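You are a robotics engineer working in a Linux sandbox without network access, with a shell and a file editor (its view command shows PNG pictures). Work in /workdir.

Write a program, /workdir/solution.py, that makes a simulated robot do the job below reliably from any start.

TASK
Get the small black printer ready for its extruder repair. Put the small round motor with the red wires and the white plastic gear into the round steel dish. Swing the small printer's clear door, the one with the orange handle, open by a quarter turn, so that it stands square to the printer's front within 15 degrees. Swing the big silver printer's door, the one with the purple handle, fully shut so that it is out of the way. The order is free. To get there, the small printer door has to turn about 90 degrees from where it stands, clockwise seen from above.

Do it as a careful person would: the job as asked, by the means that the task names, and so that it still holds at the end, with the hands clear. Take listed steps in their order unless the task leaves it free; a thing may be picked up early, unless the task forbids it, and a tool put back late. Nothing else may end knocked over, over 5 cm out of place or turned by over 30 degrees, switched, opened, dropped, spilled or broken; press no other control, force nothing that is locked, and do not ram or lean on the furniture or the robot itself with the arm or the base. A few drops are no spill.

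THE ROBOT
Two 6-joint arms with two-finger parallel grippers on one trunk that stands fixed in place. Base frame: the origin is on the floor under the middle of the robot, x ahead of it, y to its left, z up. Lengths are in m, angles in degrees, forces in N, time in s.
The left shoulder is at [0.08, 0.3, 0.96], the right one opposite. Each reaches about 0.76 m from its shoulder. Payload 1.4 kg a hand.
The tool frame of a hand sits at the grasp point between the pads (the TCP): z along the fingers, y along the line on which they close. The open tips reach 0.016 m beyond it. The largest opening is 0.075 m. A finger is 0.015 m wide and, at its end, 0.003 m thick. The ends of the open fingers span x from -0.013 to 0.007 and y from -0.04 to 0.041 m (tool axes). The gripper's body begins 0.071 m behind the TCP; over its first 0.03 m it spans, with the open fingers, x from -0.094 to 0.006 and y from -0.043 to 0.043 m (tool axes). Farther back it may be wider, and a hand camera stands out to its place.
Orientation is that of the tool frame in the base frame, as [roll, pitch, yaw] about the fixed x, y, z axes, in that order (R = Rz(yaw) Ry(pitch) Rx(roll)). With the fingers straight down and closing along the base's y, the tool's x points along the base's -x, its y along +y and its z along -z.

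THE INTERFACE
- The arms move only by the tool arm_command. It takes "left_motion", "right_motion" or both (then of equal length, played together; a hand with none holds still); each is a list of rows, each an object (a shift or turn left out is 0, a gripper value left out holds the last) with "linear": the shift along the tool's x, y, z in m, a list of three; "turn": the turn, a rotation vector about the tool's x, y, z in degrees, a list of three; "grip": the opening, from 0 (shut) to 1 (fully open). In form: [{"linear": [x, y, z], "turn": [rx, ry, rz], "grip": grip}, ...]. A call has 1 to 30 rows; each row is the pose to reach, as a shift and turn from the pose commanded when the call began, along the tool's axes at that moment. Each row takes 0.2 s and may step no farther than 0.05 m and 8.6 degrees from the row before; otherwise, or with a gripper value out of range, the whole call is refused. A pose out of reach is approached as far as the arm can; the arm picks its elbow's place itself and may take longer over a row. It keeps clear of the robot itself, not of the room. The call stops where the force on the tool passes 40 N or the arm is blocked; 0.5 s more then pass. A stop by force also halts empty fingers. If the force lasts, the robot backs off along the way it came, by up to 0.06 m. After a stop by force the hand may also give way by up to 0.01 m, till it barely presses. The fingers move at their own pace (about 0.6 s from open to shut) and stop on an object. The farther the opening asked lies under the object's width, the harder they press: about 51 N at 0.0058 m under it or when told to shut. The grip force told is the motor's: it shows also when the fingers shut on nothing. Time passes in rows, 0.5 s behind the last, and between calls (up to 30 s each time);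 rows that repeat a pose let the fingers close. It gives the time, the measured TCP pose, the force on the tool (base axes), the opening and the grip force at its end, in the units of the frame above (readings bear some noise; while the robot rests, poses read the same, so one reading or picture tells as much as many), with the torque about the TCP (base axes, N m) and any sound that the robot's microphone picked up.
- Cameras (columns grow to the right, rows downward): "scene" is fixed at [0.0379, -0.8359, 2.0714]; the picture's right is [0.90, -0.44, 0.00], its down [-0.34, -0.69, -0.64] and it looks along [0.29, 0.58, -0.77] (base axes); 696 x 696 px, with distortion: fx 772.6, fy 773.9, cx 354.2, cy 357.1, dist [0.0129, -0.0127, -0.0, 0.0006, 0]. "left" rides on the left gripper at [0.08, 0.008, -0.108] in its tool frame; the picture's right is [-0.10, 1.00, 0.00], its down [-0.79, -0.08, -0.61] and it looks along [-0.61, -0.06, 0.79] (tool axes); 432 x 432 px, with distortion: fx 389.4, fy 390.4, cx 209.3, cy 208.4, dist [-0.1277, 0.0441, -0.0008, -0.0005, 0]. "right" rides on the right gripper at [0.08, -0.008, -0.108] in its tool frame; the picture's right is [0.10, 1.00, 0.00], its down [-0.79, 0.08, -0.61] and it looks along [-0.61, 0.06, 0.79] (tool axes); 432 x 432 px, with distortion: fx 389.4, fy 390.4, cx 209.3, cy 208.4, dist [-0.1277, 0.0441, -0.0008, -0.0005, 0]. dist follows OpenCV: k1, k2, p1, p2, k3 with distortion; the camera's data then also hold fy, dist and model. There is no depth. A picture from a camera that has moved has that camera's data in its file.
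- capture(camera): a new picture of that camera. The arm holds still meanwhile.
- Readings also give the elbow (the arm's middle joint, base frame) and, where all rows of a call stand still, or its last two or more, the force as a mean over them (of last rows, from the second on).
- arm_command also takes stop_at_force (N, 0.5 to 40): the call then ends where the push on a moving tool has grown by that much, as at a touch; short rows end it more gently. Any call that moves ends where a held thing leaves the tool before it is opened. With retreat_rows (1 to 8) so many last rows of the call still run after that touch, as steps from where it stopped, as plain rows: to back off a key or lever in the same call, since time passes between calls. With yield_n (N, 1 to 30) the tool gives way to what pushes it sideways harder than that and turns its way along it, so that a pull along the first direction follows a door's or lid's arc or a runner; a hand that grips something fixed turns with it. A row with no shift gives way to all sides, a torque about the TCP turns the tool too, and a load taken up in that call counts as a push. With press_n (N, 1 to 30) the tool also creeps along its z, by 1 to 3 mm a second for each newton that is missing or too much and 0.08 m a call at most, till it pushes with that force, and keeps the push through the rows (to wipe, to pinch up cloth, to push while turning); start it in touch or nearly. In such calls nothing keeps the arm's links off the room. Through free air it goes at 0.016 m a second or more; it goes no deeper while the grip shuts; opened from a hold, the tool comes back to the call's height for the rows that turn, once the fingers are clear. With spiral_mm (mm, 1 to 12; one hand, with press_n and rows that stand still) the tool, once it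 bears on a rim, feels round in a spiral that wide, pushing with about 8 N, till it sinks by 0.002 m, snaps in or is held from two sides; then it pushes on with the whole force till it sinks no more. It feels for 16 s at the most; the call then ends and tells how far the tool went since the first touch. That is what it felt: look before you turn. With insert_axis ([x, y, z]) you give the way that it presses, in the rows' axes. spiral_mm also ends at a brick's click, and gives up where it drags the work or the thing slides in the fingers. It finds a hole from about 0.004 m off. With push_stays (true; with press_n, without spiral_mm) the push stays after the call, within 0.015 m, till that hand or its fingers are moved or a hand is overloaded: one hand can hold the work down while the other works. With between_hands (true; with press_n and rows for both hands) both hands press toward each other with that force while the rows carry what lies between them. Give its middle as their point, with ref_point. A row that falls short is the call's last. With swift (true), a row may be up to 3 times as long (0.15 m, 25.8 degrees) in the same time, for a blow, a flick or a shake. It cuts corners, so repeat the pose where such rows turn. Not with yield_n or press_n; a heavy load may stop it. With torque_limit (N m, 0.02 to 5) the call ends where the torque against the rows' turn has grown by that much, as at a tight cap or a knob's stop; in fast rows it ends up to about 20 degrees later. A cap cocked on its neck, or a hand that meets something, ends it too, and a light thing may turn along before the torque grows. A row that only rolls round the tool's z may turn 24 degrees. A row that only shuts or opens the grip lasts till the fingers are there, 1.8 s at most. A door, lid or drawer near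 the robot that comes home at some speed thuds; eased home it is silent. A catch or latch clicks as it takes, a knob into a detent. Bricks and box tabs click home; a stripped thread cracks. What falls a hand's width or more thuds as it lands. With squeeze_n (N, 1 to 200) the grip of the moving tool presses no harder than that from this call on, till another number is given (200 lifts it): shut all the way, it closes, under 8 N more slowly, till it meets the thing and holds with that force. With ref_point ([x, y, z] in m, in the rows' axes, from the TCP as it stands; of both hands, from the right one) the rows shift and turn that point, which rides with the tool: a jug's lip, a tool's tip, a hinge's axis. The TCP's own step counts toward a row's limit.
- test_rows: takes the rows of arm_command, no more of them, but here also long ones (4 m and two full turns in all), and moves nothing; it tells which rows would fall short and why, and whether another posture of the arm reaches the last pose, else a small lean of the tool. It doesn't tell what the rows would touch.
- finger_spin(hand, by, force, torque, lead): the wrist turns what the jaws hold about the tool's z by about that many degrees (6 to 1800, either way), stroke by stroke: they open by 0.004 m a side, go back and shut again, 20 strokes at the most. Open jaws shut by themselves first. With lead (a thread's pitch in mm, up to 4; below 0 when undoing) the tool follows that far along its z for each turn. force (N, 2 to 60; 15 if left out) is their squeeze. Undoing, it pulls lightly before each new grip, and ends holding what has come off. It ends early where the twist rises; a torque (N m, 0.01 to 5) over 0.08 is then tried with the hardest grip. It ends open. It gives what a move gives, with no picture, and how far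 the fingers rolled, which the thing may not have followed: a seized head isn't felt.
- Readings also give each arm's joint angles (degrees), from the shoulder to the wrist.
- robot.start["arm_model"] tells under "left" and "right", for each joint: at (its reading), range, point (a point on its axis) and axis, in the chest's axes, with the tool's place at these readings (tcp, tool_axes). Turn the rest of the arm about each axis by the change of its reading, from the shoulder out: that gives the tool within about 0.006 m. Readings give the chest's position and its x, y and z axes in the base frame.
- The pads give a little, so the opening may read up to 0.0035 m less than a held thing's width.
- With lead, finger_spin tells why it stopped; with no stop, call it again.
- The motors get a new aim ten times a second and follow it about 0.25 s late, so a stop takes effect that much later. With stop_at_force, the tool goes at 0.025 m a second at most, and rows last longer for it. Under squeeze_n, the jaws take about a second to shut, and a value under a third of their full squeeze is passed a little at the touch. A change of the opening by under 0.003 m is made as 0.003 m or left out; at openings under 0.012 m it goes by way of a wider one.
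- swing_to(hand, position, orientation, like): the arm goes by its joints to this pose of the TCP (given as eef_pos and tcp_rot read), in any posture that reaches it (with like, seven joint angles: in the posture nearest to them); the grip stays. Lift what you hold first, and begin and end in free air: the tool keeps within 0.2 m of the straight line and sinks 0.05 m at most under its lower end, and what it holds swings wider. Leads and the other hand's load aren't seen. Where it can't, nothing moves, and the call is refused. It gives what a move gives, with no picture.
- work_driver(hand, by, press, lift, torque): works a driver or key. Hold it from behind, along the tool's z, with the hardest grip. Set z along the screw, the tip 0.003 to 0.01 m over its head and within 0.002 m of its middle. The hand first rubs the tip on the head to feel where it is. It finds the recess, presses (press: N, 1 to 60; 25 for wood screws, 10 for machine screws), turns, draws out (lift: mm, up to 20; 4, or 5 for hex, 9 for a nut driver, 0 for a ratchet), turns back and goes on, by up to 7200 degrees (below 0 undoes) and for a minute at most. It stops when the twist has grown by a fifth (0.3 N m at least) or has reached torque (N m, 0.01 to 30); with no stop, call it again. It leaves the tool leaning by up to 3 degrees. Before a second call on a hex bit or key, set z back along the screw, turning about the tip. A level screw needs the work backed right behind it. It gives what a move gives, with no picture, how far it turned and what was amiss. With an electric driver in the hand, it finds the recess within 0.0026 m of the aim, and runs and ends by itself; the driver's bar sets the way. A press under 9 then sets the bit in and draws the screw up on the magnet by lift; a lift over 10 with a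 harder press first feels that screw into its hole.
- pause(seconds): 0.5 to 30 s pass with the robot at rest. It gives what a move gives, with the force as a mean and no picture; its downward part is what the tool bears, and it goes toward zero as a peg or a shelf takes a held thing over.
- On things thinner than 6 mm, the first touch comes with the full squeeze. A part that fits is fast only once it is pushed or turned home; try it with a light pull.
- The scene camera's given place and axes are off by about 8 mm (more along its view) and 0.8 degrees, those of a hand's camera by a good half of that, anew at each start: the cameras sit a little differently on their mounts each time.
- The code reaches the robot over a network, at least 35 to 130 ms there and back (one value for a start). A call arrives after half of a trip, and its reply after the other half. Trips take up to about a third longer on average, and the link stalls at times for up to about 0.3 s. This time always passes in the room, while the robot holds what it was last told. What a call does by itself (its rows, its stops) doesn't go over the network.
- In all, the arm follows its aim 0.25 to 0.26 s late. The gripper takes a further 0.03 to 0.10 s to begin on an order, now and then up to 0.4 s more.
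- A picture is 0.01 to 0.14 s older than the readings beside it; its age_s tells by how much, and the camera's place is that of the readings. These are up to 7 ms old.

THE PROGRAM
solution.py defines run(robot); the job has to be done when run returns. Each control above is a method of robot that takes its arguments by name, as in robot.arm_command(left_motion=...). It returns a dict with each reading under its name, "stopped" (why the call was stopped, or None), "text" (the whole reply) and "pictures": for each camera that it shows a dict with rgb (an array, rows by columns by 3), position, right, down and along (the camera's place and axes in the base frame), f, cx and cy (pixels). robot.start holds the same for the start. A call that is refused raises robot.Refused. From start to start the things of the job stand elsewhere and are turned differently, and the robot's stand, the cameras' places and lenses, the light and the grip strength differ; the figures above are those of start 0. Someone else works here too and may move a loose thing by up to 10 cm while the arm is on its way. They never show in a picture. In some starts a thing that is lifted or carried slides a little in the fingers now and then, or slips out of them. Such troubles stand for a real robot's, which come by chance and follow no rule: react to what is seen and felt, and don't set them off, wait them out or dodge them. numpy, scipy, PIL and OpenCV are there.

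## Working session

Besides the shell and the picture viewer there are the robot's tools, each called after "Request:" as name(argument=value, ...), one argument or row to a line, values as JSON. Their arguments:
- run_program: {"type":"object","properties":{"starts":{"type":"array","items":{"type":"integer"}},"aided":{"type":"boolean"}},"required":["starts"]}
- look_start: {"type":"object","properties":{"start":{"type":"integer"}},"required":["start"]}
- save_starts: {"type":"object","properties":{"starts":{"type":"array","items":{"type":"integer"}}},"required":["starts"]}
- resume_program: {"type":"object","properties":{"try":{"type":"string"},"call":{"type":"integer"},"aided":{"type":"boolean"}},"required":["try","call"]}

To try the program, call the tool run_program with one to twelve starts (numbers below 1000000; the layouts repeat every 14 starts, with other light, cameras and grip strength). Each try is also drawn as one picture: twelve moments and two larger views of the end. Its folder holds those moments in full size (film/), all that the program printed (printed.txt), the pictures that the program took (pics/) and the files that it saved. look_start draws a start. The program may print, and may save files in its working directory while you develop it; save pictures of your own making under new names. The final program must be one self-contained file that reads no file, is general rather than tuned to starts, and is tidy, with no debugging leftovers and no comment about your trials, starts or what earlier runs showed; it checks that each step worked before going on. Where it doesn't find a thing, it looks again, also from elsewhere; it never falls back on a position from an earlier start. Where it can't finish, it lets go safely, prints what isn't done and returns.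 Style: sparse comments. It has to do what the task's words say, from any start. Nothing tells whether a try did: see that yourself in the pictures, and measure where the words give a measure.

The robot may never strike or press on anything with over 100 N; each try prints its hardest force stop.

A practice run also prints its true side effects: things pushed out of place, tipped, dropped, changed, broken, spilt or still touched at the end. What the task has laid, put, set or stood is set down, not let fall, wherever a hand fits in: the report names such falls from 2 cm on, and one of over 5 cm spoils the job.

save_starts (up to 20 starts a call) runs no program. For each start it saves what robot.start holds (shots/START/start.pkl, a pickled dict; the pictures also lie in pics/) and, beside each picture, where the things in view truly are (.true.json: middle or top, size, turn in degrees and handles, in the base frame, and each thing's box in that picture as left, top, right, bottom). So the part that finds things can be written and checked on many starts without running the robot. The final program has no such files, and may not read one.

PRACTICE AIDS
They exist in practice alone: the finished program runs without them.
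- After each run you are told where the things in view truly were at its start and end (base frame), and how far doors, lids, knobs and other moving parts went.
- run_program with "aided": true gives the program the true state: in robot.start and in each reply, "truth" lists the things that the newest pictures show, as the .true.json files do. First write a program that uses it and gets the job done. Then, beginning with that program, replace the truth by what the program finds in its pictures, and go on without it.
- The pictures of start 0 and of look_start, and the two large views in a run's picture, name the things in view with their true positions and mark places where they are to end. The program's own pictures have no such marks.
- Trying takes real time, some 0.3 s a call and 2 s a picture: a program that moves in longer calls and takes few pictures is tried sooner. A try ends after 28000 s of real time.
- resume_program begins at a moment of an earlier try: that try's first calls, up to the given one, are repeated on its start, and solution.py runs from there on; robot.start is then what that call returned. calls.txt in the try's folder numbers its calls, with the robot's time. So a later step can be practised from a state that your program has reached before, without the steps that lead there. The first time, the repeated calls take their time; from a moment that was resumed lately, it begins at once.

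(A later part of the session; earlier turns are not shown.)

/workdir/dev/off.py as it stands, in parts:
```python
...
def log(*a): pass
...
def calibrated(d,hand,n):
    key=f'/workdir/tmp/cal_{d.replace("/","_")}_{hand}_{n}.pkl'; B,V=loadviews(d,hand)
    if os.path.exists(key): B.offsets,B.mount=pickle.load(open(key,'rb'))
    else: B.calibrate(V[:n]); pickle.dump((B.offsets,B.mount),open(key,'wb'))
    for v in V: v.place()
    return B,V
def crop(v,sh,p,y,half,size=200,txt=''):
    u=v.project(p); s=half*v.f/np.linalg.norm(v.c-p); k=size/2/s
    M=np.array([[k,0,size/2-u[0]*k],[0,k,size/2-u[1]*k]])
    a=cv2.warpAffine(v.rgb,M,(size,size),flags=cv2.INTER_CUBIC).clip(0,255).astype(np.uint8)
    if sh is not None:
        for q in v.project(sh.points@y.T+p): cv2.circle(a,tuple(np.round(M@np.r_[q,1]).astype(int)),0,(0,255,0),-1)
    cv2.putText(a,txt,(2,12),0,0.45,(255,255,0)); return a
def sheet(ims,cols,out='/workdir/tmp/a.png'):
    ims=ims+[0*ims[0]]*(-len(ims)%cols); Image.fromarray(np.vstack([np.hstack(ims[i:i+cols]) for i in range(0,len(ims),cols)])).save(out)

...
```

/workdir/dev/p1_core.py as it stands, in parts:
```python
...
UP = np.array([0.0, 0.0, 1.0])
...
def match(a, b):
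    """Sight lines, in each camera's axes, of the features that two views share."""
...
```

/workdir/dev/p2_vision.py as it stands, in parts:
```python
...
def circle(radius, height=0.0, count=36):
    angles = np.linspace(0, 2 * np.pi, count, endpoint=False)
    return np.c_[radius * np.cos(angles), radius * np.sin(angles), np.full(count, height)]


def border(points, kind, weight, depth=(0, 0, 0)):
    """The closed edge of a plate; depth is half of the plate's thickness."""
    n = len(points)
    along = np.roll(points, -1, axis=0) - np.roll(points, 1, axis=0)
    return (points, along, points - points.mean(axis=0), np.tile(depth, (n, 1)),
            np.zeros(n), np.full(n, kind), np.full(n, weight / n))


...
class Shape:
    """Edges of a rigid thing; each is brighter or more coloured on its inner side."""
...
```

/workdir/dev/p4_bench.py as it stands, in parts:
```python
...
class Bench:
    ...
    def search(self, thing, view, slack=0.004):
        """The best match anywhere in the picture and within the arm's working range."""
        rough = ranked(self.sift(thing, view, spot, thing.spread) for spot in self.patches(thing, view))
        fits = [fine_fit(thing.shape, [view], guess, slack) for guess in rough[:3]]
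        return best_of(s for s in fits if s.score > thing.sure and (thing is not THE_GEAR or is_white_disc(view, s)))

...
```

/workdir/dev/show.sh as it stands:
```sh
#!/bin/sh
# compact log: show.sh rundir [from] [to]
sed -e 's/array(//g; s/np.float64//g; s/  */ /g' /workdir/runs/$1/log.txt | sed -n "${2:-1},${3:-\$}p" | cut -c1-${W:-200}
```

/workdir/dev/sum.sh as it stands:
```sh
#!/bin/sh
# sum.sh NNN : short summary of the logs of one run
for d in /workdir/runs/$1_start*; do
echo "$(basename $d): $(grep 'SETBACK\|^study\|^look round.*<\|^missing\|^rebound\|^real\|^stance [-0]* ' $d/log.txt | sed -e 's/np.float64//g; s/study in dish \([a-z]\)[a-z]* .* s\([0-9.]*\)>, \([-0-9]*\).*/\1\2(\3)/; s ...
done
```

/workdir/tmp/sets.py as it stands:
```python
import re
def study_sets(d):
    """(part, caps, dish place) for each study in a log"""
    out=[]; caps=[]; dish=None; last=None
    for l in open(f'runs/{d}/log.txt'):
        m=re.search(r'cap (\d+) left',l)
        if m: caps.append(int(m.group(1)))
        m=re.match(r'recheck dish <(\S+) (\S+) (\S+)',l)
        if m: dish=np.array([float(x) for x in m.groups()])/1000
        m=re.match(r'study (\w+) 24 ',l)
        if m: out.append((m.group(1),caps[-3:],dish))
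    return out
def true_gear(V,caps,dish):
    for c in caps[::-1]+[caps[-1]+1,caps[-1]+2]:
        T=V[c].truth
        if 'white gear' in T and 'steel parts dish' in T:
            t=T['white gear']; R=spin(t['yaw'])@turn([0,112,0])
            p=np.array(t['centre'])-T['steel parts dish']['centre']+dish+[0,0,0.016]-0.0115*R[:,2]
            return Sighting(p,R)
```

```bash
cd /workdir; dev/sum.sh 018 | cut -c1-900; W=170 dev/show.sh 018_start43 1 175
```

```text
018_start42: m0.51(8) g0.75(4) m0.51(3)  missing 3.2 rebound None rebound -6.8 rt 425 
018_start43: m0.55(5) g0.55(-7) Fg0.45@112 g0.43(-10) Fg0.49@112 SETBACK the gear is not to be seen g0.43(-5) Fg0.46@112 SETBACK the gear is not to be seen g0.45(-10) Fg0.46@112 SETBACK the gear is not to be seen g0.43(-9) Fg0.49@112 SETBACK the gear is not to be seen g0.44(-11) Fg0.46@112 SETBACK the gear is not to be seen g0.43(-10) Fg0.48@112 SETBACK the gear is not to be seen g0.45(-10) Fg0.48@112 SETBACK the gear is not to be seen g0.44(-10) Fg0.46@112 SETBACK the gear is not to be seen g0.44(-10) Fg0.48@112 SETBACK the gear is not to be seen m0.55(7)  missing 1.2 rebound None SETBACK the right arm was stopped: stopped in row 8 (right hand): the force on the tool passed its limit at 40 rebound -0.0 rt 1211 
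018_start44: m0.53(9) g0.48(4) Fg0.42@112 m0.53(1)  missing -0.0 rebound None rebound -1.0 rt 493 
018_start45: SETBACK the motor is not where it was m0.57(1) g0.69(-5) Fg0.64@112 m0.56(-7) Fm0.60@5 stance 0 -5 -5  missing 1.6 rebound None rebound -2.0 rt 657 
018_start46: m0.49(5) g0.81(1) m0.49(-3) Fm0.49@0  missing 1.4 rebound None rebound 2.9 rt 628 
018_start47: m0.47(9) g0.47(-7) Fg0.45@112 m0.47(0)  missing 2.6 rebound None rebound 0.6 rt 510 
018_start48: m0.50(9) g0.63(1) m0.49(2)  missing 3.8 rebound None rebound -2.7 rt 403 
018_start49: m0.53(11) g0.44(5) Fg0.34@112 m0.53(2) stance 0 -5 -5  missing 3.1 rebound None rebound 5.1 rt 458 
018_start50: SETBACK the motor is not where it was m0.53(6) g0.55(3) m0.54(1)  missing 0.2 rebound None rebound -1.6 rt 453 
018_start51: m0.42(11) Fm0.45@5 g0.46(2) Fg0.36@112 m0.44(7)  missing 0.1 rebound None rebound -2.2 rt 637 
018_start52: m0.49(11) g0.59(4) m0.51(-1)  missing 1.4 rebound None rebound -5.1 rt 453 
018_start53: m0.57(5) g0.57(2) m0.54(2)  missing 2.7 rebound None rebound -0.7 rt 406 
 [1] l t2.0 n6 at [261.6 420.9 977.1] lag [ 1.6 0.9 -2.9] [-0.3 0.5 0.1] yaw 30 dn 100 F [ 4.2 2. -0.6] gap 75.1 
 [2] cap 0 left
 [3] l t4.5 n8 at [261.7 379. 980.1] lag [ 1.7 -1. 0.1] [-0.2 0.3 0.5] yaw -20 dn 100 F [3. 1.3 2. ] gap 75.1 
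 [4] cap 1 left
 [5] l t7.1 n9 at [259.9 301. 979.2] lag [-0.1 1. -0.8] [ 0.2 0.3 -0.2] yaw 40 dn 100 F [3.7 2.2 1.9] gap 75.1 
 [6] cap 2 left
 [7] l t10.3 n12 at [300.8 218.7 943.3] lag [ 0.8 -1.3 3.3] [-0.5 -0.3 0.6] yaw -40 dn 90 F [-1.8 0.5 0.6] gap 75.1 
 [8] cap 3 left
 [9] l t12.1 n5 at [379.4 141.5 980.1] lag [-0.6 1.5 0.1] [-0.4 -0.4 -0.2] yaw -5 dn 90 F [-6.6 2.9 -3.2] gap 75.1 
 [10] cap 4 left
 [11] l t14.7 n8 at [379.4 180. 937.6] lag [-0.6 -0. -2.4] [0.4 0.6 0.5] yaw -60 dn 90 F [ 7.9 -3.3 1.5] gap 75.1 
 [12] cap 5 left
calib [-0. 0.2 0.1 0.4 0.6 0.1] [-2. 1.7 1.7] 130
level 0.7483164849310256 [<391.4 230.4 751.0 yaw 7 tilt 0 s0.66>, <392.6 230.8 750.2 yaw 3 tilt 0 s0.65>, <390.0 231.9 750.9 yaw 4 tilt 0 s0.62>, <388.4 234.0 752.6 yaw 7
dish <391.4 230.5 751.0 yaw 7 tilt 0 s0.66>
glue stick <409.8 427.7 751.5 yaw 8 tilt 0 s0.75>
motor <455.5 97.5 754.8 yaw 103 tilt 0 s0.77>
gear <253.4 382.5 762.8 yaw -82 tilt 112 s0.96>
grasp motor 0.1 -57 90
 [14] l t35.2 n3 at [457.1 99.7 905. ] lag [2.7 0.5 4.2] [ 0. -0.5 -0.2] yaw -57 dn 90 F [-10.5 6.2 -2.2] gap 56.0 
 [15] l t36.4 n3 at [457.8 97.4 848.6] lag [ 3.4 -1.8 7.8] [-0.1 -0.9 -0.2] yaw -57 dn 90 F [ 3.5 -2. 2. ] gap 56.0 
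 [16] cap 6 left
recheck motor <458.2 98.0 755.4 yaw 104 tilt 0 s0.77>
 [17] l t37.9 n2 at [456.6 99.7 801. ] lag [ 2.9 -1.7 6.2] [-0.1 -0.7 0. ] yaw -57 dn 90 F [ 0.8 -0.5 1.9] gap 56.0 
 [18] cap 7 left
recheck motor <459.0 100.1 754.1 yaw 104 tilt 0 s0.69>
 [19] l t39.3 n2 at [456.5 100.7 784.2] lag [ 1.5 -2.7 5.5] [-0. -0.7 0. ] yaw -57 dn 90 F [-2. 1.6 0.9] gap 56.0 
 [20] l t40.2 n1 at [458. 102.7 773.8] lag [ 1.6 -1.7 6.5] [-0. -0.7 0. ] yaw -57 dn 90 F [0. 0. 2.] gap 56.0 
miss [0.1 0.9 1. ]
 [21] l t42.2 n2 at [456.5 103.4 771. ] lag [ 0.1 -1. 3.6] [-0. -0.3 0. ] yaw -57 dn 90 F [-3.2 1.6 0.3] gap 35.1 
spots [(-7, -97, 75), (1, -97, 90), (-7, -97, 105), (-15, -97, 120), (-7, -77, 75), (1, -77, 90), (-7, -77, 105), (-15, -77, 120), (-6, -57, 75), (1, -57, 90), (-6, -57, 
 [23] l t44.5 n4 at [452.4 106.2 801.8] lag [ -4. 2.8 -11.3] [ 0.8 1.2 -0. ] yaw -57 dn 90 F [ 0. -1. -5.4] gap 35.1 
 [24] l t45.4 n1 at [452.8 105.3 813.9] lag [ -3.7 1.9 -10.5] [ 0.8 1.2 -0.1] yaw -57 dn 90 F [ 3.7 -2.3 -2.6] gap 35.1 
 [25] l t47.4 n7 at [399.5 243.7 819. ] lag [-1.7 0.2 -4.5] [0.5 0.7 0.2] yaw -77 dn 90 F [ 5.4 -1.8 -2.1] gap 35.1 
 [26] cap 8 left
recheck dish <393.2 234.2 749.2 yaw 6 tilt 0 s0.55>
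spots [(2, -77, 90)]
 [27] l t48.8 n2 at [403.8 247.4 812.1] lag [ 2.9 -1.6 4.2] [ 0.1 -0.7 0.2] yaw -77 dn 90 F [ 1.1 -0.9 1.7] gap 35.1 
 [28] l t49.9 n2 at [398.2 249.1 789.1] lag [ 1.9 -1.7 3.8] [ 0.2 -0.6 0.2] yaw -77 dn 90 F [-0.1 0.9 1.2] gap 35.1 
 [29] l t50.7 n1 at [399. 249.1 780.4] lag [ 1.7 -1.7 4.8] [ 0.2 -0.5 0.2] yaw -77 dn 90 F [-0.7 -0.8 2.7] gap 35.1 
miss [-0.2 -0. 1. ]
 [30] l t52.0 n2 at [398.6 249.1 779.8] lag [ 1.3 -1.7 4.2] [ 0.1 -0.3 0.3] yaw -77 dn 90 F [-1. -0.7 1.3] gap 47.0 
 [31] l t53.2 n3 at [395.6 250. 815.3] lag [-3. 0.9 -4.5] [0.4 0.8 0.2] yaw -77 dn 90 F [-1.4 0.3 -2.7] gap 47.0 
 [32] l t54.5 n3 at [395.2 251.1 897.4] lag [-0.4 1.1 -5.5] [0.4 0.9 0.2] yaw -77 dn 90 F [ 4.7 -1.4 -1.5] gap 47.0 
 [33] l t55.7 n2 at [395.6 251.2 897.8] lag [ 0.1 1.2 -5.1] [0.4 0.8 0.2] yaw -77 dn 90 F [ 1. -0.3 -1.6] gap 75.1 
 [37] l t57.7 n4 at [381.4 272.7 901.1] lag [ 0. -0.6 -1.9] [ 0.4 0.4 -0.6] yaw -54 dn 90 F [-0.5 -0.8 -1. ] gap 75.1 
 [38] cap 9 left
 [39] l t59.9 n7 at [370. 252. 903.9] lag [ 0.4 -1.6 1. ] [ 0. -0. -0.5] yaw -9 dn 90 F [-2. 0.9 -0.9] gap 75.1 
 [40] cap 10 left
 [41] l t62.1 n7 at [375.4 230.1 900.8] lag [ 0.3 -1.3 -2.1] [ 0. 0.6 -0.5] yaw 36 dn 90 F [ 6. -1.3 0.3] gap 75.1 
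 [42] cap 11 left
recheck dish <393.2 235.5 750.8 yaw 7 tilt 0 s0.80>
recheck dish <393.2 234.7 750.2 yaw 6 tilt 0 s0.75>
recheck dish <393.7 234.7 750.5 yaw 7 tilt 0 s0.69>
study in dish motor [(<399.1 243.7 761.2 yaw 86 tilt 0 s0.55>, 5)]
grasp gear 0.6 98 90
 [44] l t69.9 n9 at [252.9 380.8 901.2] lag [-0.8 0.3 -1.7] [ 0.4 0.5 -0.3] yaw 98 dn 90 F [ 2. 1.8 -0.5] gap 45.2 
 [45] l t71.2 n3 at [254.2 380.8 845.7] lag [0.5 0.2 2.8] [ 0.8 -0.1 -0.2] yaw 98 dn 90 F [0.5 1.3 2.9] gap 45.2 
 [46] cap 12 left
recheck gear <255.7 383.3 764.9 yaw -81 tilt 112 s0.91>
 [47] l t72.5 n2 at [256.5 382.3 803.3] lag [1. 1.2 3.2] [ 0.9 -0.2 -0.2] yaw 98 dn 90 F [-1.9 1.1 3.6] gap 45.2 
 [48] cap 13 left
recheck gear <255.8 383.7 765.0 yaw -81 tilt 112 s0.87>
 [49] l t73.8 n2 at [255.5 382.3 784.4] lag [0.5 1.8 2.7] [ 0.8 -0.1 -0.1] yaw 98 dn 90 F [-0.6 1.1 2.3] gap 45.2 
 [50] l t74.6 n1 at [255.5 381.6 772.2] lag [-0.1 1.7 2.1] [ 0.7 -0. -0.1] yaw 98 dn 90 F [-0.8 1.2 1. ] gap 45.2 
miss [-0.6 -0.1 -0.6]
 [51] l t77.2 n2 at [256.2 379.5 771.5] lag [ 0.6 -0.4 1.4] [ 0.2 -0.1 -0.1] yaw 98 dn 90 F [-0.6 0.5 1.8] gap 23.8 
spots [(-18, -82, 75), (-14, -82, 90), (-22, -82, 105), (-28, -82, 120), (-16, -62, 75), (-14, -62, 90), (-21, -62, 105), (-27, -62, 120), (-17, -42, 75), (-13, -42, 90),
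 [53] l t79.4 n3 at [253.3 377.6 810.8] lag [-2.8 -1.9 -2.4] [-0.3 0.7 -0.1] yaw 98 dn 90 F [-0.2 -1.4 -3. ] gap 23.8 
 [54] l t81.9 n9 at [363.3 226.5 816. ] lag [0.3 1.1 0.5] [ 0.1 -0.3 0.6] yaw 38 dn 90 F [-5.5 1.7 0.7] gap 23.8 
 [55] cap 14 left
recheck dish <392.8 234.3 748.2 yaw 3 tilt 0 s0.70>
spots [(-11, 38, 90)]
 [56] l t83.3 n2 at [362.5 222.5 805.4] lag [3. 1.3 3.4] [-0.1 -0.5 -0. ] yaw 38 dn 90 F [0.2 0.9 1.2] gap 23.8 
 [57] l t84.3 n2 at [360.2 220.7 792. ] lag [ 3.4 -0.3 6.9] [-0.1 -0.5 -0. ] yaw 38 dn 90 F [-0.5 -0.4 4.9] gap 23.8 
 [58] l t85.4 n2 at [360.4 220. 780.6] lag [ 4. -2.5 9. ] [-0.4 -0.6 -0. ] yaw 38 dn 90 F [-2. 0.4 5.9] gap 23.8 
miss [ 0.6 -2.3 2.1]
 [59] l t87.1 n2 at [361.2 219.7 781.1] lag [ 4.8 -2.8 9.5] [-0.6 -0.7 0.1] yaw 38 dn 90 F [-0.9 0.8 0.5] gap 35.7 
 [60] l t88.5 n4 at [357.2 220.2 816.1] lag [-3.9 0.5 -5. ] [-0. 0.9 0.1] yaw 38 dn 90 F [ 0.8 0.9 -3.1] gap 35.7 
 [61] l t89.8 n3 at [355.3 220.5 897.1] lag [-1.9 0.2 -5.8] [0.1 0.8 0.1] yaw 38 dn 90 F [-0.8 0.8 -4. ] gap 35.7 
 [62] l t91.0 n2 at [355.4 220. 897.4] lag [-1.8 -0.3 -5.5] [ 0.1 0.7 -0. ] yaw 38 dn 90 F [ 0.3 0.4 -1.8] gap 74.8 
 [66] l t95.0 n14 at [344.8 249. 902.1] lag [ 0.3 0.9 -0.8] [0.1 0.4 0.5] yaw -60 dn 90 F [ 0.6 -0.1 -0.6] gap 74.8 
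 [67] cap 15 left
 [68] l t97.2 n7 at [330.4 228.1 903.6] lag [-0.3 -1.7 0.8] [-0.1 0. -0.3] yaw -15 dn 90 F [-1. -1.3 0.9] gap 74.8 
 [69] cap 16 left
 [70] l t99.4 n7 at [334.1 205.9 901.2] lag [ 0.2 -1.2 -1.7] [ 0. 0.4 -0.5] yaw 30 dn 90 F [ 2.5 -0.4 -0.5] gap 74.8 
 [71] cap 17 left
recheck dish <388.7 232.2 750.3 yaw 1 tilt 0 s0.77>
recheck dish <388.7 234.0 750.5 yaw 5 tilt 0 s0.66>
recheck dish <388.8 234.0 750.5 yaw 5 tilt 0 s0.74>
study in dish gear [(<409.7 211.5 768.8 yaw -43 tilt 112 s0.55>, -7)]
study fallen gear 6 [<371.3 229.0 775.8 yaw -64 tilt 112 s0.45>]
 [72] l t115.7 n11 at [301.9 219.7 938. ] lag [ 1.9 -0.3 -1.9] [-0.1 -0.2 0.5] yaw -40 dn 90 F [ 4.8 -1.5 0.8] gap 74.8 
 [73] cap 18 left
look round gear None
 [74] l t119.6 n11 at [262.8 260.4 939.6] lag [ 2.8 0.4 -0.4] [ 0.3 -0.8 -0.4] yaw 30 dn 110 F [ 2.6 -0.2 0.7] gap 74.8 
 [75] cap 19 left
look round gear None
 [76] l t124.0 n14 at [377.7 180.4 941.4] lag [-2.3 0.4 1.4] [-0. 0.5 0.6] yaw -60 dn 90 F [-4.8 2.5 -1.9] gap 74.8 
 [77] cap 20 left
look round gear None
 [78] l t127.5 n9 at [359. 299.8 975.1] lag [-1. -0.2 -4.9] [-0. 0.9 -0.6] yaw 0 dn 90 F [-1.3 -1. -3.1] gap 74.8 
 [79] cap 21 left
look round gear None
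 [80] l t130.1 n5 at [378.3 139.1 979.7] lag [-1.7 -0.9 -0.3] [-0.2 -0.1 -0.4] yaw -5 dn 90 F [-7.9 4.6 -4.5] gap 74.8 
 [81] cap 22 left
look round gear None
 [82] l t132.8 n7 at [262.4 301.1 979.5] lag [ 2.4 1.1 -0.5] [ 0.4 -0.2 0. ] yaw 40 dn 100 F [ 0.2 -1. -0.2] gap 74.8 
 [83] cap 23 left
look round gear None
 [84] l t136.3 n9 at [260.5 376.7 979.3] lag [ 0.5 -3.3 -0.7] [-0. 0.6 0.3] yaw -20 dn 100 F [3.7 0.1 1.3] gap 74.8 
 [85] cap 24 left
look round gear None
 [86] l t139.4 n8 at [339.5 101.5 941.1] lag [-0.5 1.5 1.1] [-0. -0.1 -0.1] yaw -35 dn 90 F [-0.5 -0.2 0.8] gap 74.8 
 [87] cap 25 left
look round gear None
 [88] l t143.5 n14 at [258.5 379.1 979.7] lag [-1.5 -0.9 -0.3] [ 0.2 -0.2 -0.3] yaw 60 dn 100 F [-1.4 -1.7 -1.2] gap 74.8 
 [89] cap 26 left
look round gear None
 [90] l t146.0 n5 at [260.4 417.9 980.4] lag [ 0.3 -2.1 0.5] [-0.2 -0.3 0.2] yaw 30 dn 100 F [-3.3 -2.3 -0.6] gap 74.8 
 [91] cap 27 left
look round gear None
 [92] l t148.5 n5 at [258.8 458.4 941.2] lag [-1.2 -1.6 1.2] [-0.3 0.3 0.7] yaw 0 dn 110 F [0.2 0.8 1.2] gap 74.8 
 [93] cap 28 left
look round gear None
 [94] l t151.0 n5 at [356.2 420.7 958.2] lag [-3.8 0.7 -1.8] [-0. 1. -0.1] yaw 20 dn 90 F [-0.8 1.1 -0.9] gap 74.8 
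 [95] cap 29 left
look round gear None
 [99] l t155.4 n11 at [371.9 256. 905.6] lag [-0.3 -1.3 2.8] [-0.4 -0.2 0.4] yaw -57 dn 90 F [-2.7 0.5 0.9] gap 74.8 
 [100] cap 30 left
 [101] l t157.6 n7 at [359.2 236.9 904. ] lag [-0.1 -1.3 1.2] [-0.3 -0.1 -0.6] yaw -12 dn 90 F [ 0.4 -0.4 0.7] gap 74.8 
 [102] cap 31 left
 [103] l t159.8 n7 at [363. 214.7 900.1] lag [-0.7 -1. -2.8] [-0. 0.5 -0.6] yaw 33 dn 90 F [ 1.3 -0.9 -1.3] gap 74.8 
 [104] cap 32 left
recheck dish <389.1 233.4 750.6 yaw -2 tilt 0 s0.81>
recheck dish <389.6 234.4 750.2 yaw 2 tilt 0 s0.72>
recheck dish <389.9 234.4 749.9 yaw 4 tilt 0 s0.72>
study in dish gear [(<407.3 217.4 779.4 yaw -40 tilt 112 s0.43>, -10)]
study fallen gear 6 [<371.8 229.2 775.0 yaw -63 tilt 112 s0.49>]
SETBACK the gear is not to be seen
 [105] l t173.8 n11 at [302.9 219.3 938.7] lag [ 2.9 -0.7 -1.2] [-0.2 -0.2 0.5] yaw -40 dn 90 F [ 4.1 -1.9 1. ] gap 74.8 
 [106] cap 33 left
look round gear None
 [107] l t177.6 n11 at [262.8 260.7 939.6] lag [ 2.8 0.7 -0.4] [ 0.4 -0.7 -0.4] yaw 30 dn 110 F [ 3.1 -0.2 1.4] gap 74.8 
 [108] cap 34 left
look round gear None
 [109] l t180.2 n6 at [356.5 299.6 980.5] lag [-3.5 -0.4 0.5] [-0.2 -0. 0.6] yaw 0 dn 90 F [-3.1 0.8 -1.8] gap 74.8 
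 [110] cap 35 left
look round gear None
 [111] l t183.4 n9 at [376.3 181.6 941.5] lag [-3.7 1.6 1.5] [-0.1 0.1 0.3] yaw -60 dn 90 F [-4.6 2.5 -1.3] gap 74.8 
 [112] cap 36 left
look round gear None
 [113] l t186.4 n8 at [379.2 139.6 980.5] lag [-0.8 -0.4 0.5] [-0.3 -0. -0.4] yaw -5 dn 90 F [-6. 2.8 -2.7] gap 74.8 
 [114] cap 37 left
look round gear None
 [115] l t189.1 n7 at [260.7 376.6 979.1] lag [ 0.7 -3.4 -0.9] [-0.2 -0.1 0.4] yaw -20 dn 100 F [3.9 0.1 0.3] gap 74.8 
 [116] cap 38 left
look round gear None
 [117] l t192.4 n9 at [260.6 301. 979.4] lag [ 0.6 1. -0.6] [ 0.3 0.4 -0.1] yaw 40 dn 100 F [2.6 1.6 0.5] gap 74.8 
 [118] cap 39 left
look round gear None
 [119] l t196.1 n11 at [338.5 100. 941.5] lag [-1.5 0. 1.5] [-0.2 -0. 0.4] yaw -35 dn 90 F [-6.8 4.4 -2.4] gap 74.8 
 [120] cap 40 left
look round gear None
 [121] l t200.2 n14 at [259.7 379.1 980.3] lag [-0.3 -0.9 0.3] [ 0.3 -0.3 -0.3] yaw 60 dn 100 F [-1.8 -0.7 -0.6] gap 74.8 
 [122] cap 41 left
look round gear None
 [123] l t203.0 n6 at [357.9 418.7 962.3] lag [-2.1 -1.3 2.3] [-0.2 0.1 0.4] yaw 20 dn 90 F [-7.7 -2.9 -3. ] gap 74.8 
 [124] cap 42 left
look round gear None
 [125] l t205.6 n5 at [263.8 458.8 939.9] lag [ 3.9 -1.2 -0. ] [ 0.2 -0.8 0.2] yaw 0 dn 110 F [ 0.6 -1. 0.2] gap 74.8 
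 [126] cap 43 left
look round gear None
 [127] l t208.2 n5 at [260.9 420.8 978.8] lag [ 0.9 0.8 -1.2] [ 0.4 0.1 -0.5] yaw 30 dn 100 F [ 3.9 1.3 -0.1] gap 74.8 
 [128] cap 44 left
```

```bash
cd /workdir && cat dev/off.py | head -60; cat tmp/v1.py; grep -n "stopped" -B14 -A8 runs/018_start43/log.txt | sed -e 's/  */ /g' | cut -c1-260 | tail -32
```

```text
import glob,pickle,sys,os,time
def log(*a): pass
for f in sorted(glob.glob('/workdir/dev/p[0-%s]_*.py'%os.environ.get('UPTO','9'))): exec(compile(open(f).read(),f,'exec'))
np.set_printoptions(precision=1,suppress=True,linewidth=190)
from PIL import Image
def loadviews(d,hand):
    st=pickle.load(open('/workdir/shots/0/start.pkl','rb'))
    B=Body(st,hand); V=[]
    for f in sorted(glob.glob(d+'/cap_[0-9]*.pkl')):
        c=pickle.load(open(f,'rb'))
        if hand in c['pictures']:
            v=View(c['pictures'][hand],Reading(c['read'],hand),B); v.truth={t['name']:t for t in c.get('truth',[])}; v.name=f; V.append(v)
    return B,V
def truth(d):
    import json
    s=int(d.split('start')[1].split('_')[0])%14
    return {t['name']:t for t in json.load(open(f'/workdir/shots/{s}/pics/000_scene.true.json'))['things']}
def calibrated(d,hand,n):
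    key=f'/workdir/tmp/cal_{d.replace("/","_")}_{hand}_{n}.pkl'; B,V=loadviews(d,hand)
    if os.path.exists(key): B.offsets,B.mount=pickle.load(open(key,'rb'))
    else: B.calibrate(V[:n]); pickle.dump((B.offsets,B.mount),open(key,'wb'))
    for v in V: v.place()
    return B,V
def crop(v,sh,p,y,half,size=200,txt=''):
    u=v.project(p); s=half*v.f/np.linalg.norm(v.c-p); k=size/2/s
    M=np.array([[k,0,size/2-u[0]*k],[0,k,size/2-u[1]*k]])
    a=cv2.warpAffine(v.rgb,M,(size,size),flags=cv2.INTER_CUBIC).clip(0,255).astype(np.uint8)
    if sh is not None:
        for q in v.project(sh.points@y.T+p): cv2.circle(a,tuple(np.round(M@np.r_[q,1]).astype(int)),0,(0,255,0),-1)
    cv2.putText(a,txt,(2,12),0,0.45,(255,255,0)); return a
def sheet(ims,cols,out='/workdir/tmp/a.png'):
    ims=ims+[0*ims[0]]*(-len(ims)%cols); Image.fromarray(np.vstack([np.hstack(ims[i:i+cols]) for i in range(0,len(ims),cols)])).save(out)

Sighting.__repr__ = lambda s: '<%.1f %.1f %.1f yaw %.0f tilt %.0f s%.2f>' % (*(s.place * 1000), s.yaw, np.degrees(np.arccos(np.clip(s.R[2, 2], -1, 1))), s.score)
exec(open('/workdir/dev/off.py').read())
ims=[]
for d,pl in (('016_start33',(0.305,0.19,0.765)),('016_start18',(0.35,0.2,0.765)),('016_start17',(0.275,0.15,0.765)),('016_start19',(0.305,0.19,0.765))):
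    B,V=calibrated('runs/'+d,'left',6)
    V=[v for v in V if v.reading.p[2]<0.92 and v.reading.p[0]<0.45 and v.reading.p[2]>0.88]
    for v in V[-3:]: ims.append(crop(v,None,np.array(pl),None,0.075,330,d+v.name[-8:-4]))
sheet(ims,3)
621- [432] r t732.3 n8 at [ 519.6 -284.2 1042.7] lag [ -2.6 -15. 0.9] [-1. 0.5 -3.4] yaw 9 dn 10 F [-2.5 -2.4 1.5] gap 11.9 
622-asked 46.5 turned 43.8 skew 0.8
623- [433] r t734.6 n8 at [ 523.3 -262.1 1042.7] lag [ -3.3 -15. 0.9] [-0.9 -0. -3. ] yaw 7 dn 10 F [-7. -2.6 0.4] gap 11.9 
624-asked 50.5 turned 47.7 skew 0.8
625- [434] r t736.9 n8 at [ 529.4 -236.7 1042.8] lag [ -3.3 -11.4 1. ] [-0.8 0.1 -2. ] yaw 6 dn 10 F [-7.7 -2.7 -0.1] gap 11.9 
626-asked 54.5 turned 52.3 skew 0.7
627- [435] r t739.2 n8 at [ 536.2 -215.1 1042.9] lag [ -4.2 -11.2 1.1] [-0.9 0. -1.9] yaw 5 dn 10 F [-6.5 -1.8 0.6] gap 11.9 
628-asked 58.5 turned 56.3 skew 0.7
629- [436] r t741.5 n8 at [ 545.7 -191.4 1042.9] lag [-3.9 -8.2 1.2] [-0.7 0.3 -1.5] yaw 3 dn 10 F [-9.6 -2.7 0.7] gap 11.9 
630-asked 62.5 turned 60.9 skew 0.7
631- [437] r t743.9 n8 at [ 556.7 -170.2 1043.1] lag [-3.3 -7. 1.3] [-0.7 0.2 -1. ] yaw 2 dn 10 F [-6.5 -1.5 -0.1] gap 11.9 
632-asked 66.5 turned 65.1 skew 0.7
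633- [438] r t746.2 n8 at [ 567.2 -152. 1042.8] lag [-4.9 -8.1 1. ] [-0.7 0.1 -1.3] yaw 0 dn 10 F [-9.5 -3.5 0.2] gap 11.9 
634-asked 70.5 turned 68.8 skew 0.7
635: [439] r t748.5 n8 at [ 573.9 -142. 1043.3] lag [-11.7 -16.6 1.7] [-1.1 1. -2.8] yaw -1 dn 10 F [-0.3 -0.5 0.1] gap 11.9 stopped in row 8 (right hand): the force on the tool passed its limit at 40 N (the readings are from after the stop); the commanded pos
636- [440] r t749.3 n1 at [ 574. -142.1 1043.2] lag [0.1 0. 0. ] [0. 0. 0.1] yaw -1 dn 10 F [-0.9 -0.9 0. ] gap 11.6 stops so far: 1, the hardest at 40 N
637- [441] r t750.6 n2 at [ 573.9 -141.5 1043.3] lag [0. 0.5 0. ] [0. 0. 0.2] yaw -1 dn 10 F [-0.4 -0.3 -0.5] gap 37.7 stops so far: 1, the hardest at 40 N
638- [442] r t752.0 n4 at [ 527.8 -141.6 1048.6] lag [ 3. -1. -3.4] [-0.3 0.6 0.1] yaw -1 dn 10 F [4.2 1.1 0.5] gap 37.7 stops so far: 1, the hardest at 40 N
639:SETBACK the right arm was stopped: stopped in row 8 (right hand): the force on the tool passed its limit at 40 N (the readings are from after the stop); the commanded pose is now the measured one
640-stance 0.012 5 10
641- [444] r t753.6 n3 at [ 452.8 -161.5 1011.8] lag [ 2.2 0.7 -0.9] [0.1 0.3 0.3] yaw 5 dn 10 F [ 3.4 3.1 -0.9] gap 37.7 stops so far: 1, the hardest at 40 N
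642- [445] cap 164 right
643-handle <574.8 -142.8 1043.3 yaw -130 tilt 0 s0.77> [(-156, 0.7), (-166, 0.68), (-130, 0.77), (-130, 0.76)]
644-rebound -0.03555880333111248
645- [446] r t756.6 n8 at [ 350.1 -301.1 997.9] lag [ 0.1 -1. -2.1] [0. 0. 0.3] yaw 0 dn 60 F [-2.8 1.5 -3.9] gap 37.7 stops so far: 1, the hardest at 40 N
646-real time 1211
```

```bash
cd /workdir && cat > tmp/v2.py <<'E'
exec(open('/workdir/dev/off.py').read())
ims=[]
B,V=calibrated('runs/018_start43','left',6)
for i in (9,10,11,15,16,17): ims.append(crop(V[i],None,np.array((0.39,0.234,0.765)),None,0.075,400,str(i)))
sheet(ims,3)
E
python3 tmp/v2.py; grep "^spots" runs/018_start43/log.txt | sed -n 3p | cut -c1-900
```

```text
spots [(-18, -82, 75), (-14, -82, 90), (-22, -82, 105), (-28, -82, 120), (-16, -62, 75), (-14, -62, 90), (-21, -62, 105), (-27, -62, 120), (-17, -42, 75), (-13, -42, 90), (-21, -42, 105), (-26, -42, 120), (-16, -22, 75), (-13, -22, 90), (-20, -22, 105), (-25, -22, 120), (-16, -2, 75), (-12, -2, 90), (-18, -2, 105), (-24, -2, 120), (-17, 18, 75), (-12, 18, 90), (-19, 18, 105), (-23, 18, 120), (-17, 38, 75), (-12, 38, 90), (-18, 38, 105), (-23, 38, 120), (-15, 58, 75), (-12, 58, 90), (-19, 58, 105), (-25, 58, 120), (-14, 78, 75), (-12, 78, 90), (-19, 78, 105), (-25, 78, 120)]
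```

View /workdir/tmp/a.png

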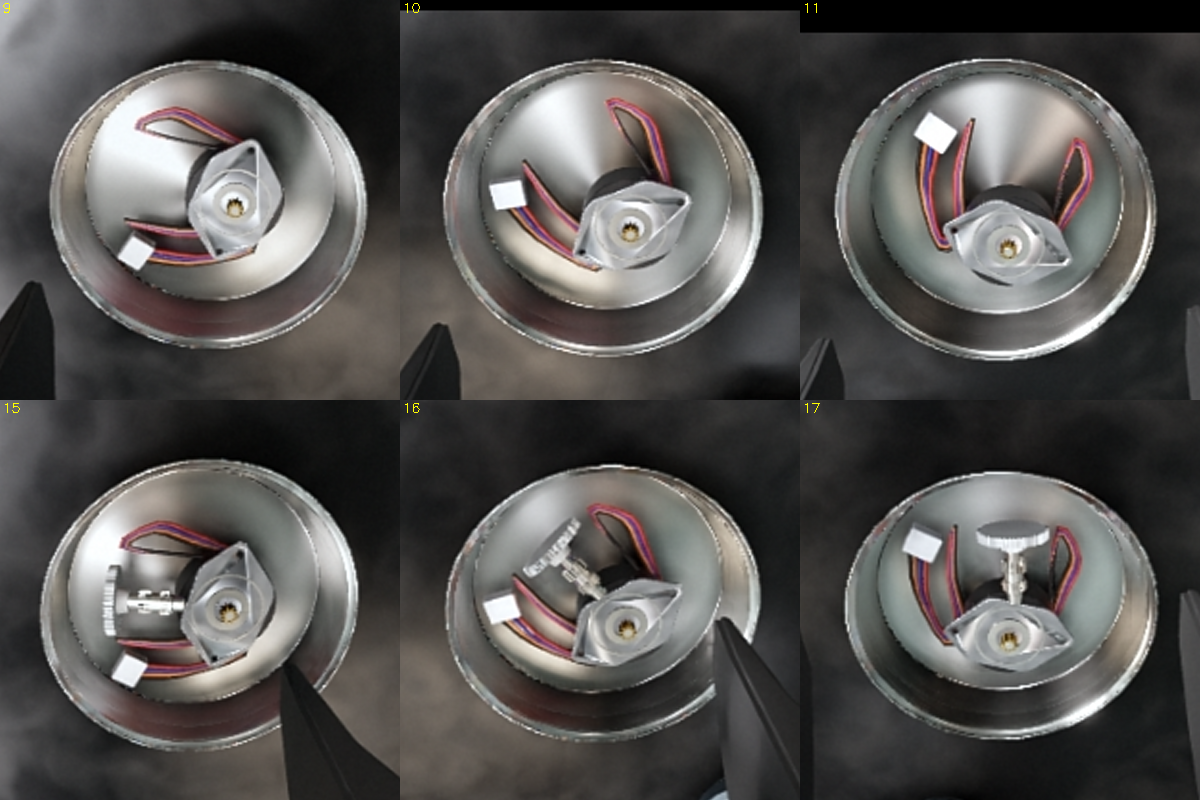

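```bash
cd /workdir && cat tmp/g5.py; cat tmp/s1.py; nproc; ls -d runs/01[3-8]*
```

```text
exec(open('/workdir/dev/off.py').read())
import types,re
np.set_printoptions(precision=2)
L=[]
def log(*a):
    if a[0]=='disc': L.append(a[1:])
for d in sorted(glob.glob('runs/01[1-4]*'))[int(sys.argv[1])::2]:
    B,V=calibrated(d,'left',6); vs=V[:6]+(V[18:25] if d.endswith('014_start2') else [])
    M=Mover(types.SimpleNamespace(body=B)); M.level=0.75; M.known=dict.fromkeys(['dish','motor','gear','glue stick'])
    M.level=np.median([s.place[2] for s in ranked(M.search(THE_DISH,v,0.03) for v in vs[:4])])
    t=np.array(truth(d)['white gear']['centre']) if 'white gear' in truth(d) else np.array([v.truth['white gear']['centre'] for v in V if 'white gear' in v.truth][0])
    out=[]
    for v in vs:
        L.clear(); r=M.search(THE_GEAR,v)
        for s,q in L: out.append('%s%.2f%s(%.2f)'%('' if level_distance(s.place,t)<0.045 else 'FALSE',s.score,'' if r and level_distance(r.place,s.place)<0.004 else 'x',q.max()))
    print(d[5:],' '.join(out),flush=True)
exec(open('/workdir/dev/off.py').read()); exec(open('tmp/sets.py').read())
import types
def log(*a):
    if a[0].startswith('study'): print('  ',a[0][6:],*a[2:],end='')
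if len(sys.argv)>3: exec(sys.argv[3])
cases=[]
for d in sorted(glob.glob('runs/01[34]*')):
    d=d[5:]; S=study_sets(d); g=[s for s in S if s[0]=='gear'][0]
    cases+=[(d,'motor',S[0][1],S[0][2],'in'),(d,'gear',g[1],g[2],'in'),(d,'gear',S[0][1],S[0][2],'none')]
for d,part,c,kind in [('012_start16','motor',20,'lean'),('012_start17','motor',14,'lean'),('012_start18','motor',14,'lean'),('012_start16','motor',14,'flat'),('012_start15','gear',44,'up'),('012_start17','gear',39,'up'),('012_start19','gear',44,'in'),('012_start15','gear',38,'lean'),('012_start16','gear',25,'lean'),('012_start14','gear',50,'lean'),('012_start19','motor',44,'none'),('012_start15','motor',44,'none')]:
    cases.append((d,part,[c,c+1,c+2],None,kind))
cases.append(('007_start8','motor',[9,12,13],None,'wheel'))
for d,part,caps,dish,kind in [c for c in cases if c[1]==sys.argv[1]][eval(sys.argv[2])]:
    B,V=calibrated('runs/'+d,'left',6); vs=[V[c] for c in caps]; P=THE_MOTOR if part=='motor' else THE_GEAR
    M=Mover(types.SimpleNamespace(body=B)); M.level=0.75; M.known=dict.fromkeys(['dish','motor','gear','glue stick'])
    D=best_of(M.search(THE_DISH,v,0.02) for v in vs); M.known['dish']=D; M.level=D.place[2]
    T={}; [T.update(v.truth) for v in vs]; t=T.get('small round motor' if part=='motor' else 'white gear')
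    spot=D.place if kind in('in','none') else np.array(t['centre'])
    print(d[:3],d[9:],kind,end='')
    if part=='gear' and d[:3]>'012':
        m=re.search(r'study motor 24 \[<(\S+) (\S+) (\S+) yaw (\S+)',open(f'runs/{d}/log.txt').read()).groups()
        M.known['motor']=Sighting(np.array(m[:3],float)/1000,spin(float(m[3])))
    t0=time.time(); M.seek_in_dish(P,vs); t1=time.time(); M.seek_fallen(P,vs,spot); print('  t %.0f %.0f'%(t1-t0,time.time()-t1),flush=True)
2
runs/013_start0
runs/013_start3
runs/014_start1
runs/014_start10
runs/014_start2
runs/014_start4
runs/014_start6
runs/014_start8
runs/015_start29
runs/015_start30
runs/015_start33
runs/015_start35
runs/015_start36
runs/015_start37
runs/015_start39
runs/015_start40
runs/016_start14
runs/016_start15
runs/016_start16
runs/016_start17
runs/016_start18
runs/016_start19
runs/016_start30
runs/016_start33
runs/017_start14
runs/017_start15
runs/017_start20
runs/017_start21
runs/017_start36
runs/017_start37
runs/017_start39
runs/017_start40
runs/018_start42
runs/018_start43
runs/018_start44
runs/018_start45
runs/018_start46
runs/018_start47
runs/018_start48
runs/018_start49
runs/018_start50
runs/018_start51
runs/018_start52
runs/018_start53
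```

```bash
cd /workdir && cat > tmp/sets2.py <<'E'
import re
def sets(d):
    """first motor check (no gear) and first gear check: caps, dish, motor, release spot"""
    caps=[];out={};dish=[];miss=None;last=None;yaw=None
    for l in open(f'runs/{d}/log.txt'):
        m=re.search(r'cap (\d+) left',l)
        if m: caps.append(int(m[1])); dish=[] if not l.startswith('recheck') else dish
        m=re.match(r'recheck dish <(\S+) (\S+) (\S+) yaw \S+ tilt 0 s(\S+)>',l)
        if m: dish.append((float(m[4]),np.array(m.groups()[:3],float)/1000))
        m=re.search(r' l t\S+ n\d+ at \[ *(\S+) +(\S+) +(\S+) *\].*yaw (\S+) dn (\S+)',l)
        if m: last=np.array(m.groups(),float)
        if l.startswith('miss '): miss=last
        m=re.match(r'study in dish (\w+) \[\(<(\S+) (\S+) (\S+) yaw (\S+)',l)
        if m and m[1] not in out:
            out[m[1]]=dict(caps=caps[-3:],dish=max(dish,key=lambda x:x[0])[1],place=np.array(m.groups()[1:4],float)/1000,yaw=float(m[5]),rel=miss)
    return out
RUNS=[d[5:] for d in sorted(glob.glob('runs/01[58]*'))]
E
cat > tmp/v3.py <<'E'
exec(open('/workdir/dev/off.py').read()); exec(open('tmp/sets2.py').read())
ims=[]
for d in RUNS[int(sys.argv[1]):int(sys.argv[2])]:
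    S=sets(d); B,V=calibrated('runs/'+d,'left',6); g=S['gear']
    for c in g['caps']:
        ims.append(crop(V[c],Shape(border(circle(0.002,0,8),'light',1)),g['dish']+UP*0.015,np.eye(3),0.06,230,d[9:]) )
sheet(ims,6)
E
time python3 tmp/v3.py 8 20
```

```text
real	0m17.498s
user	0m18.048s
sys	0m1.770s
```

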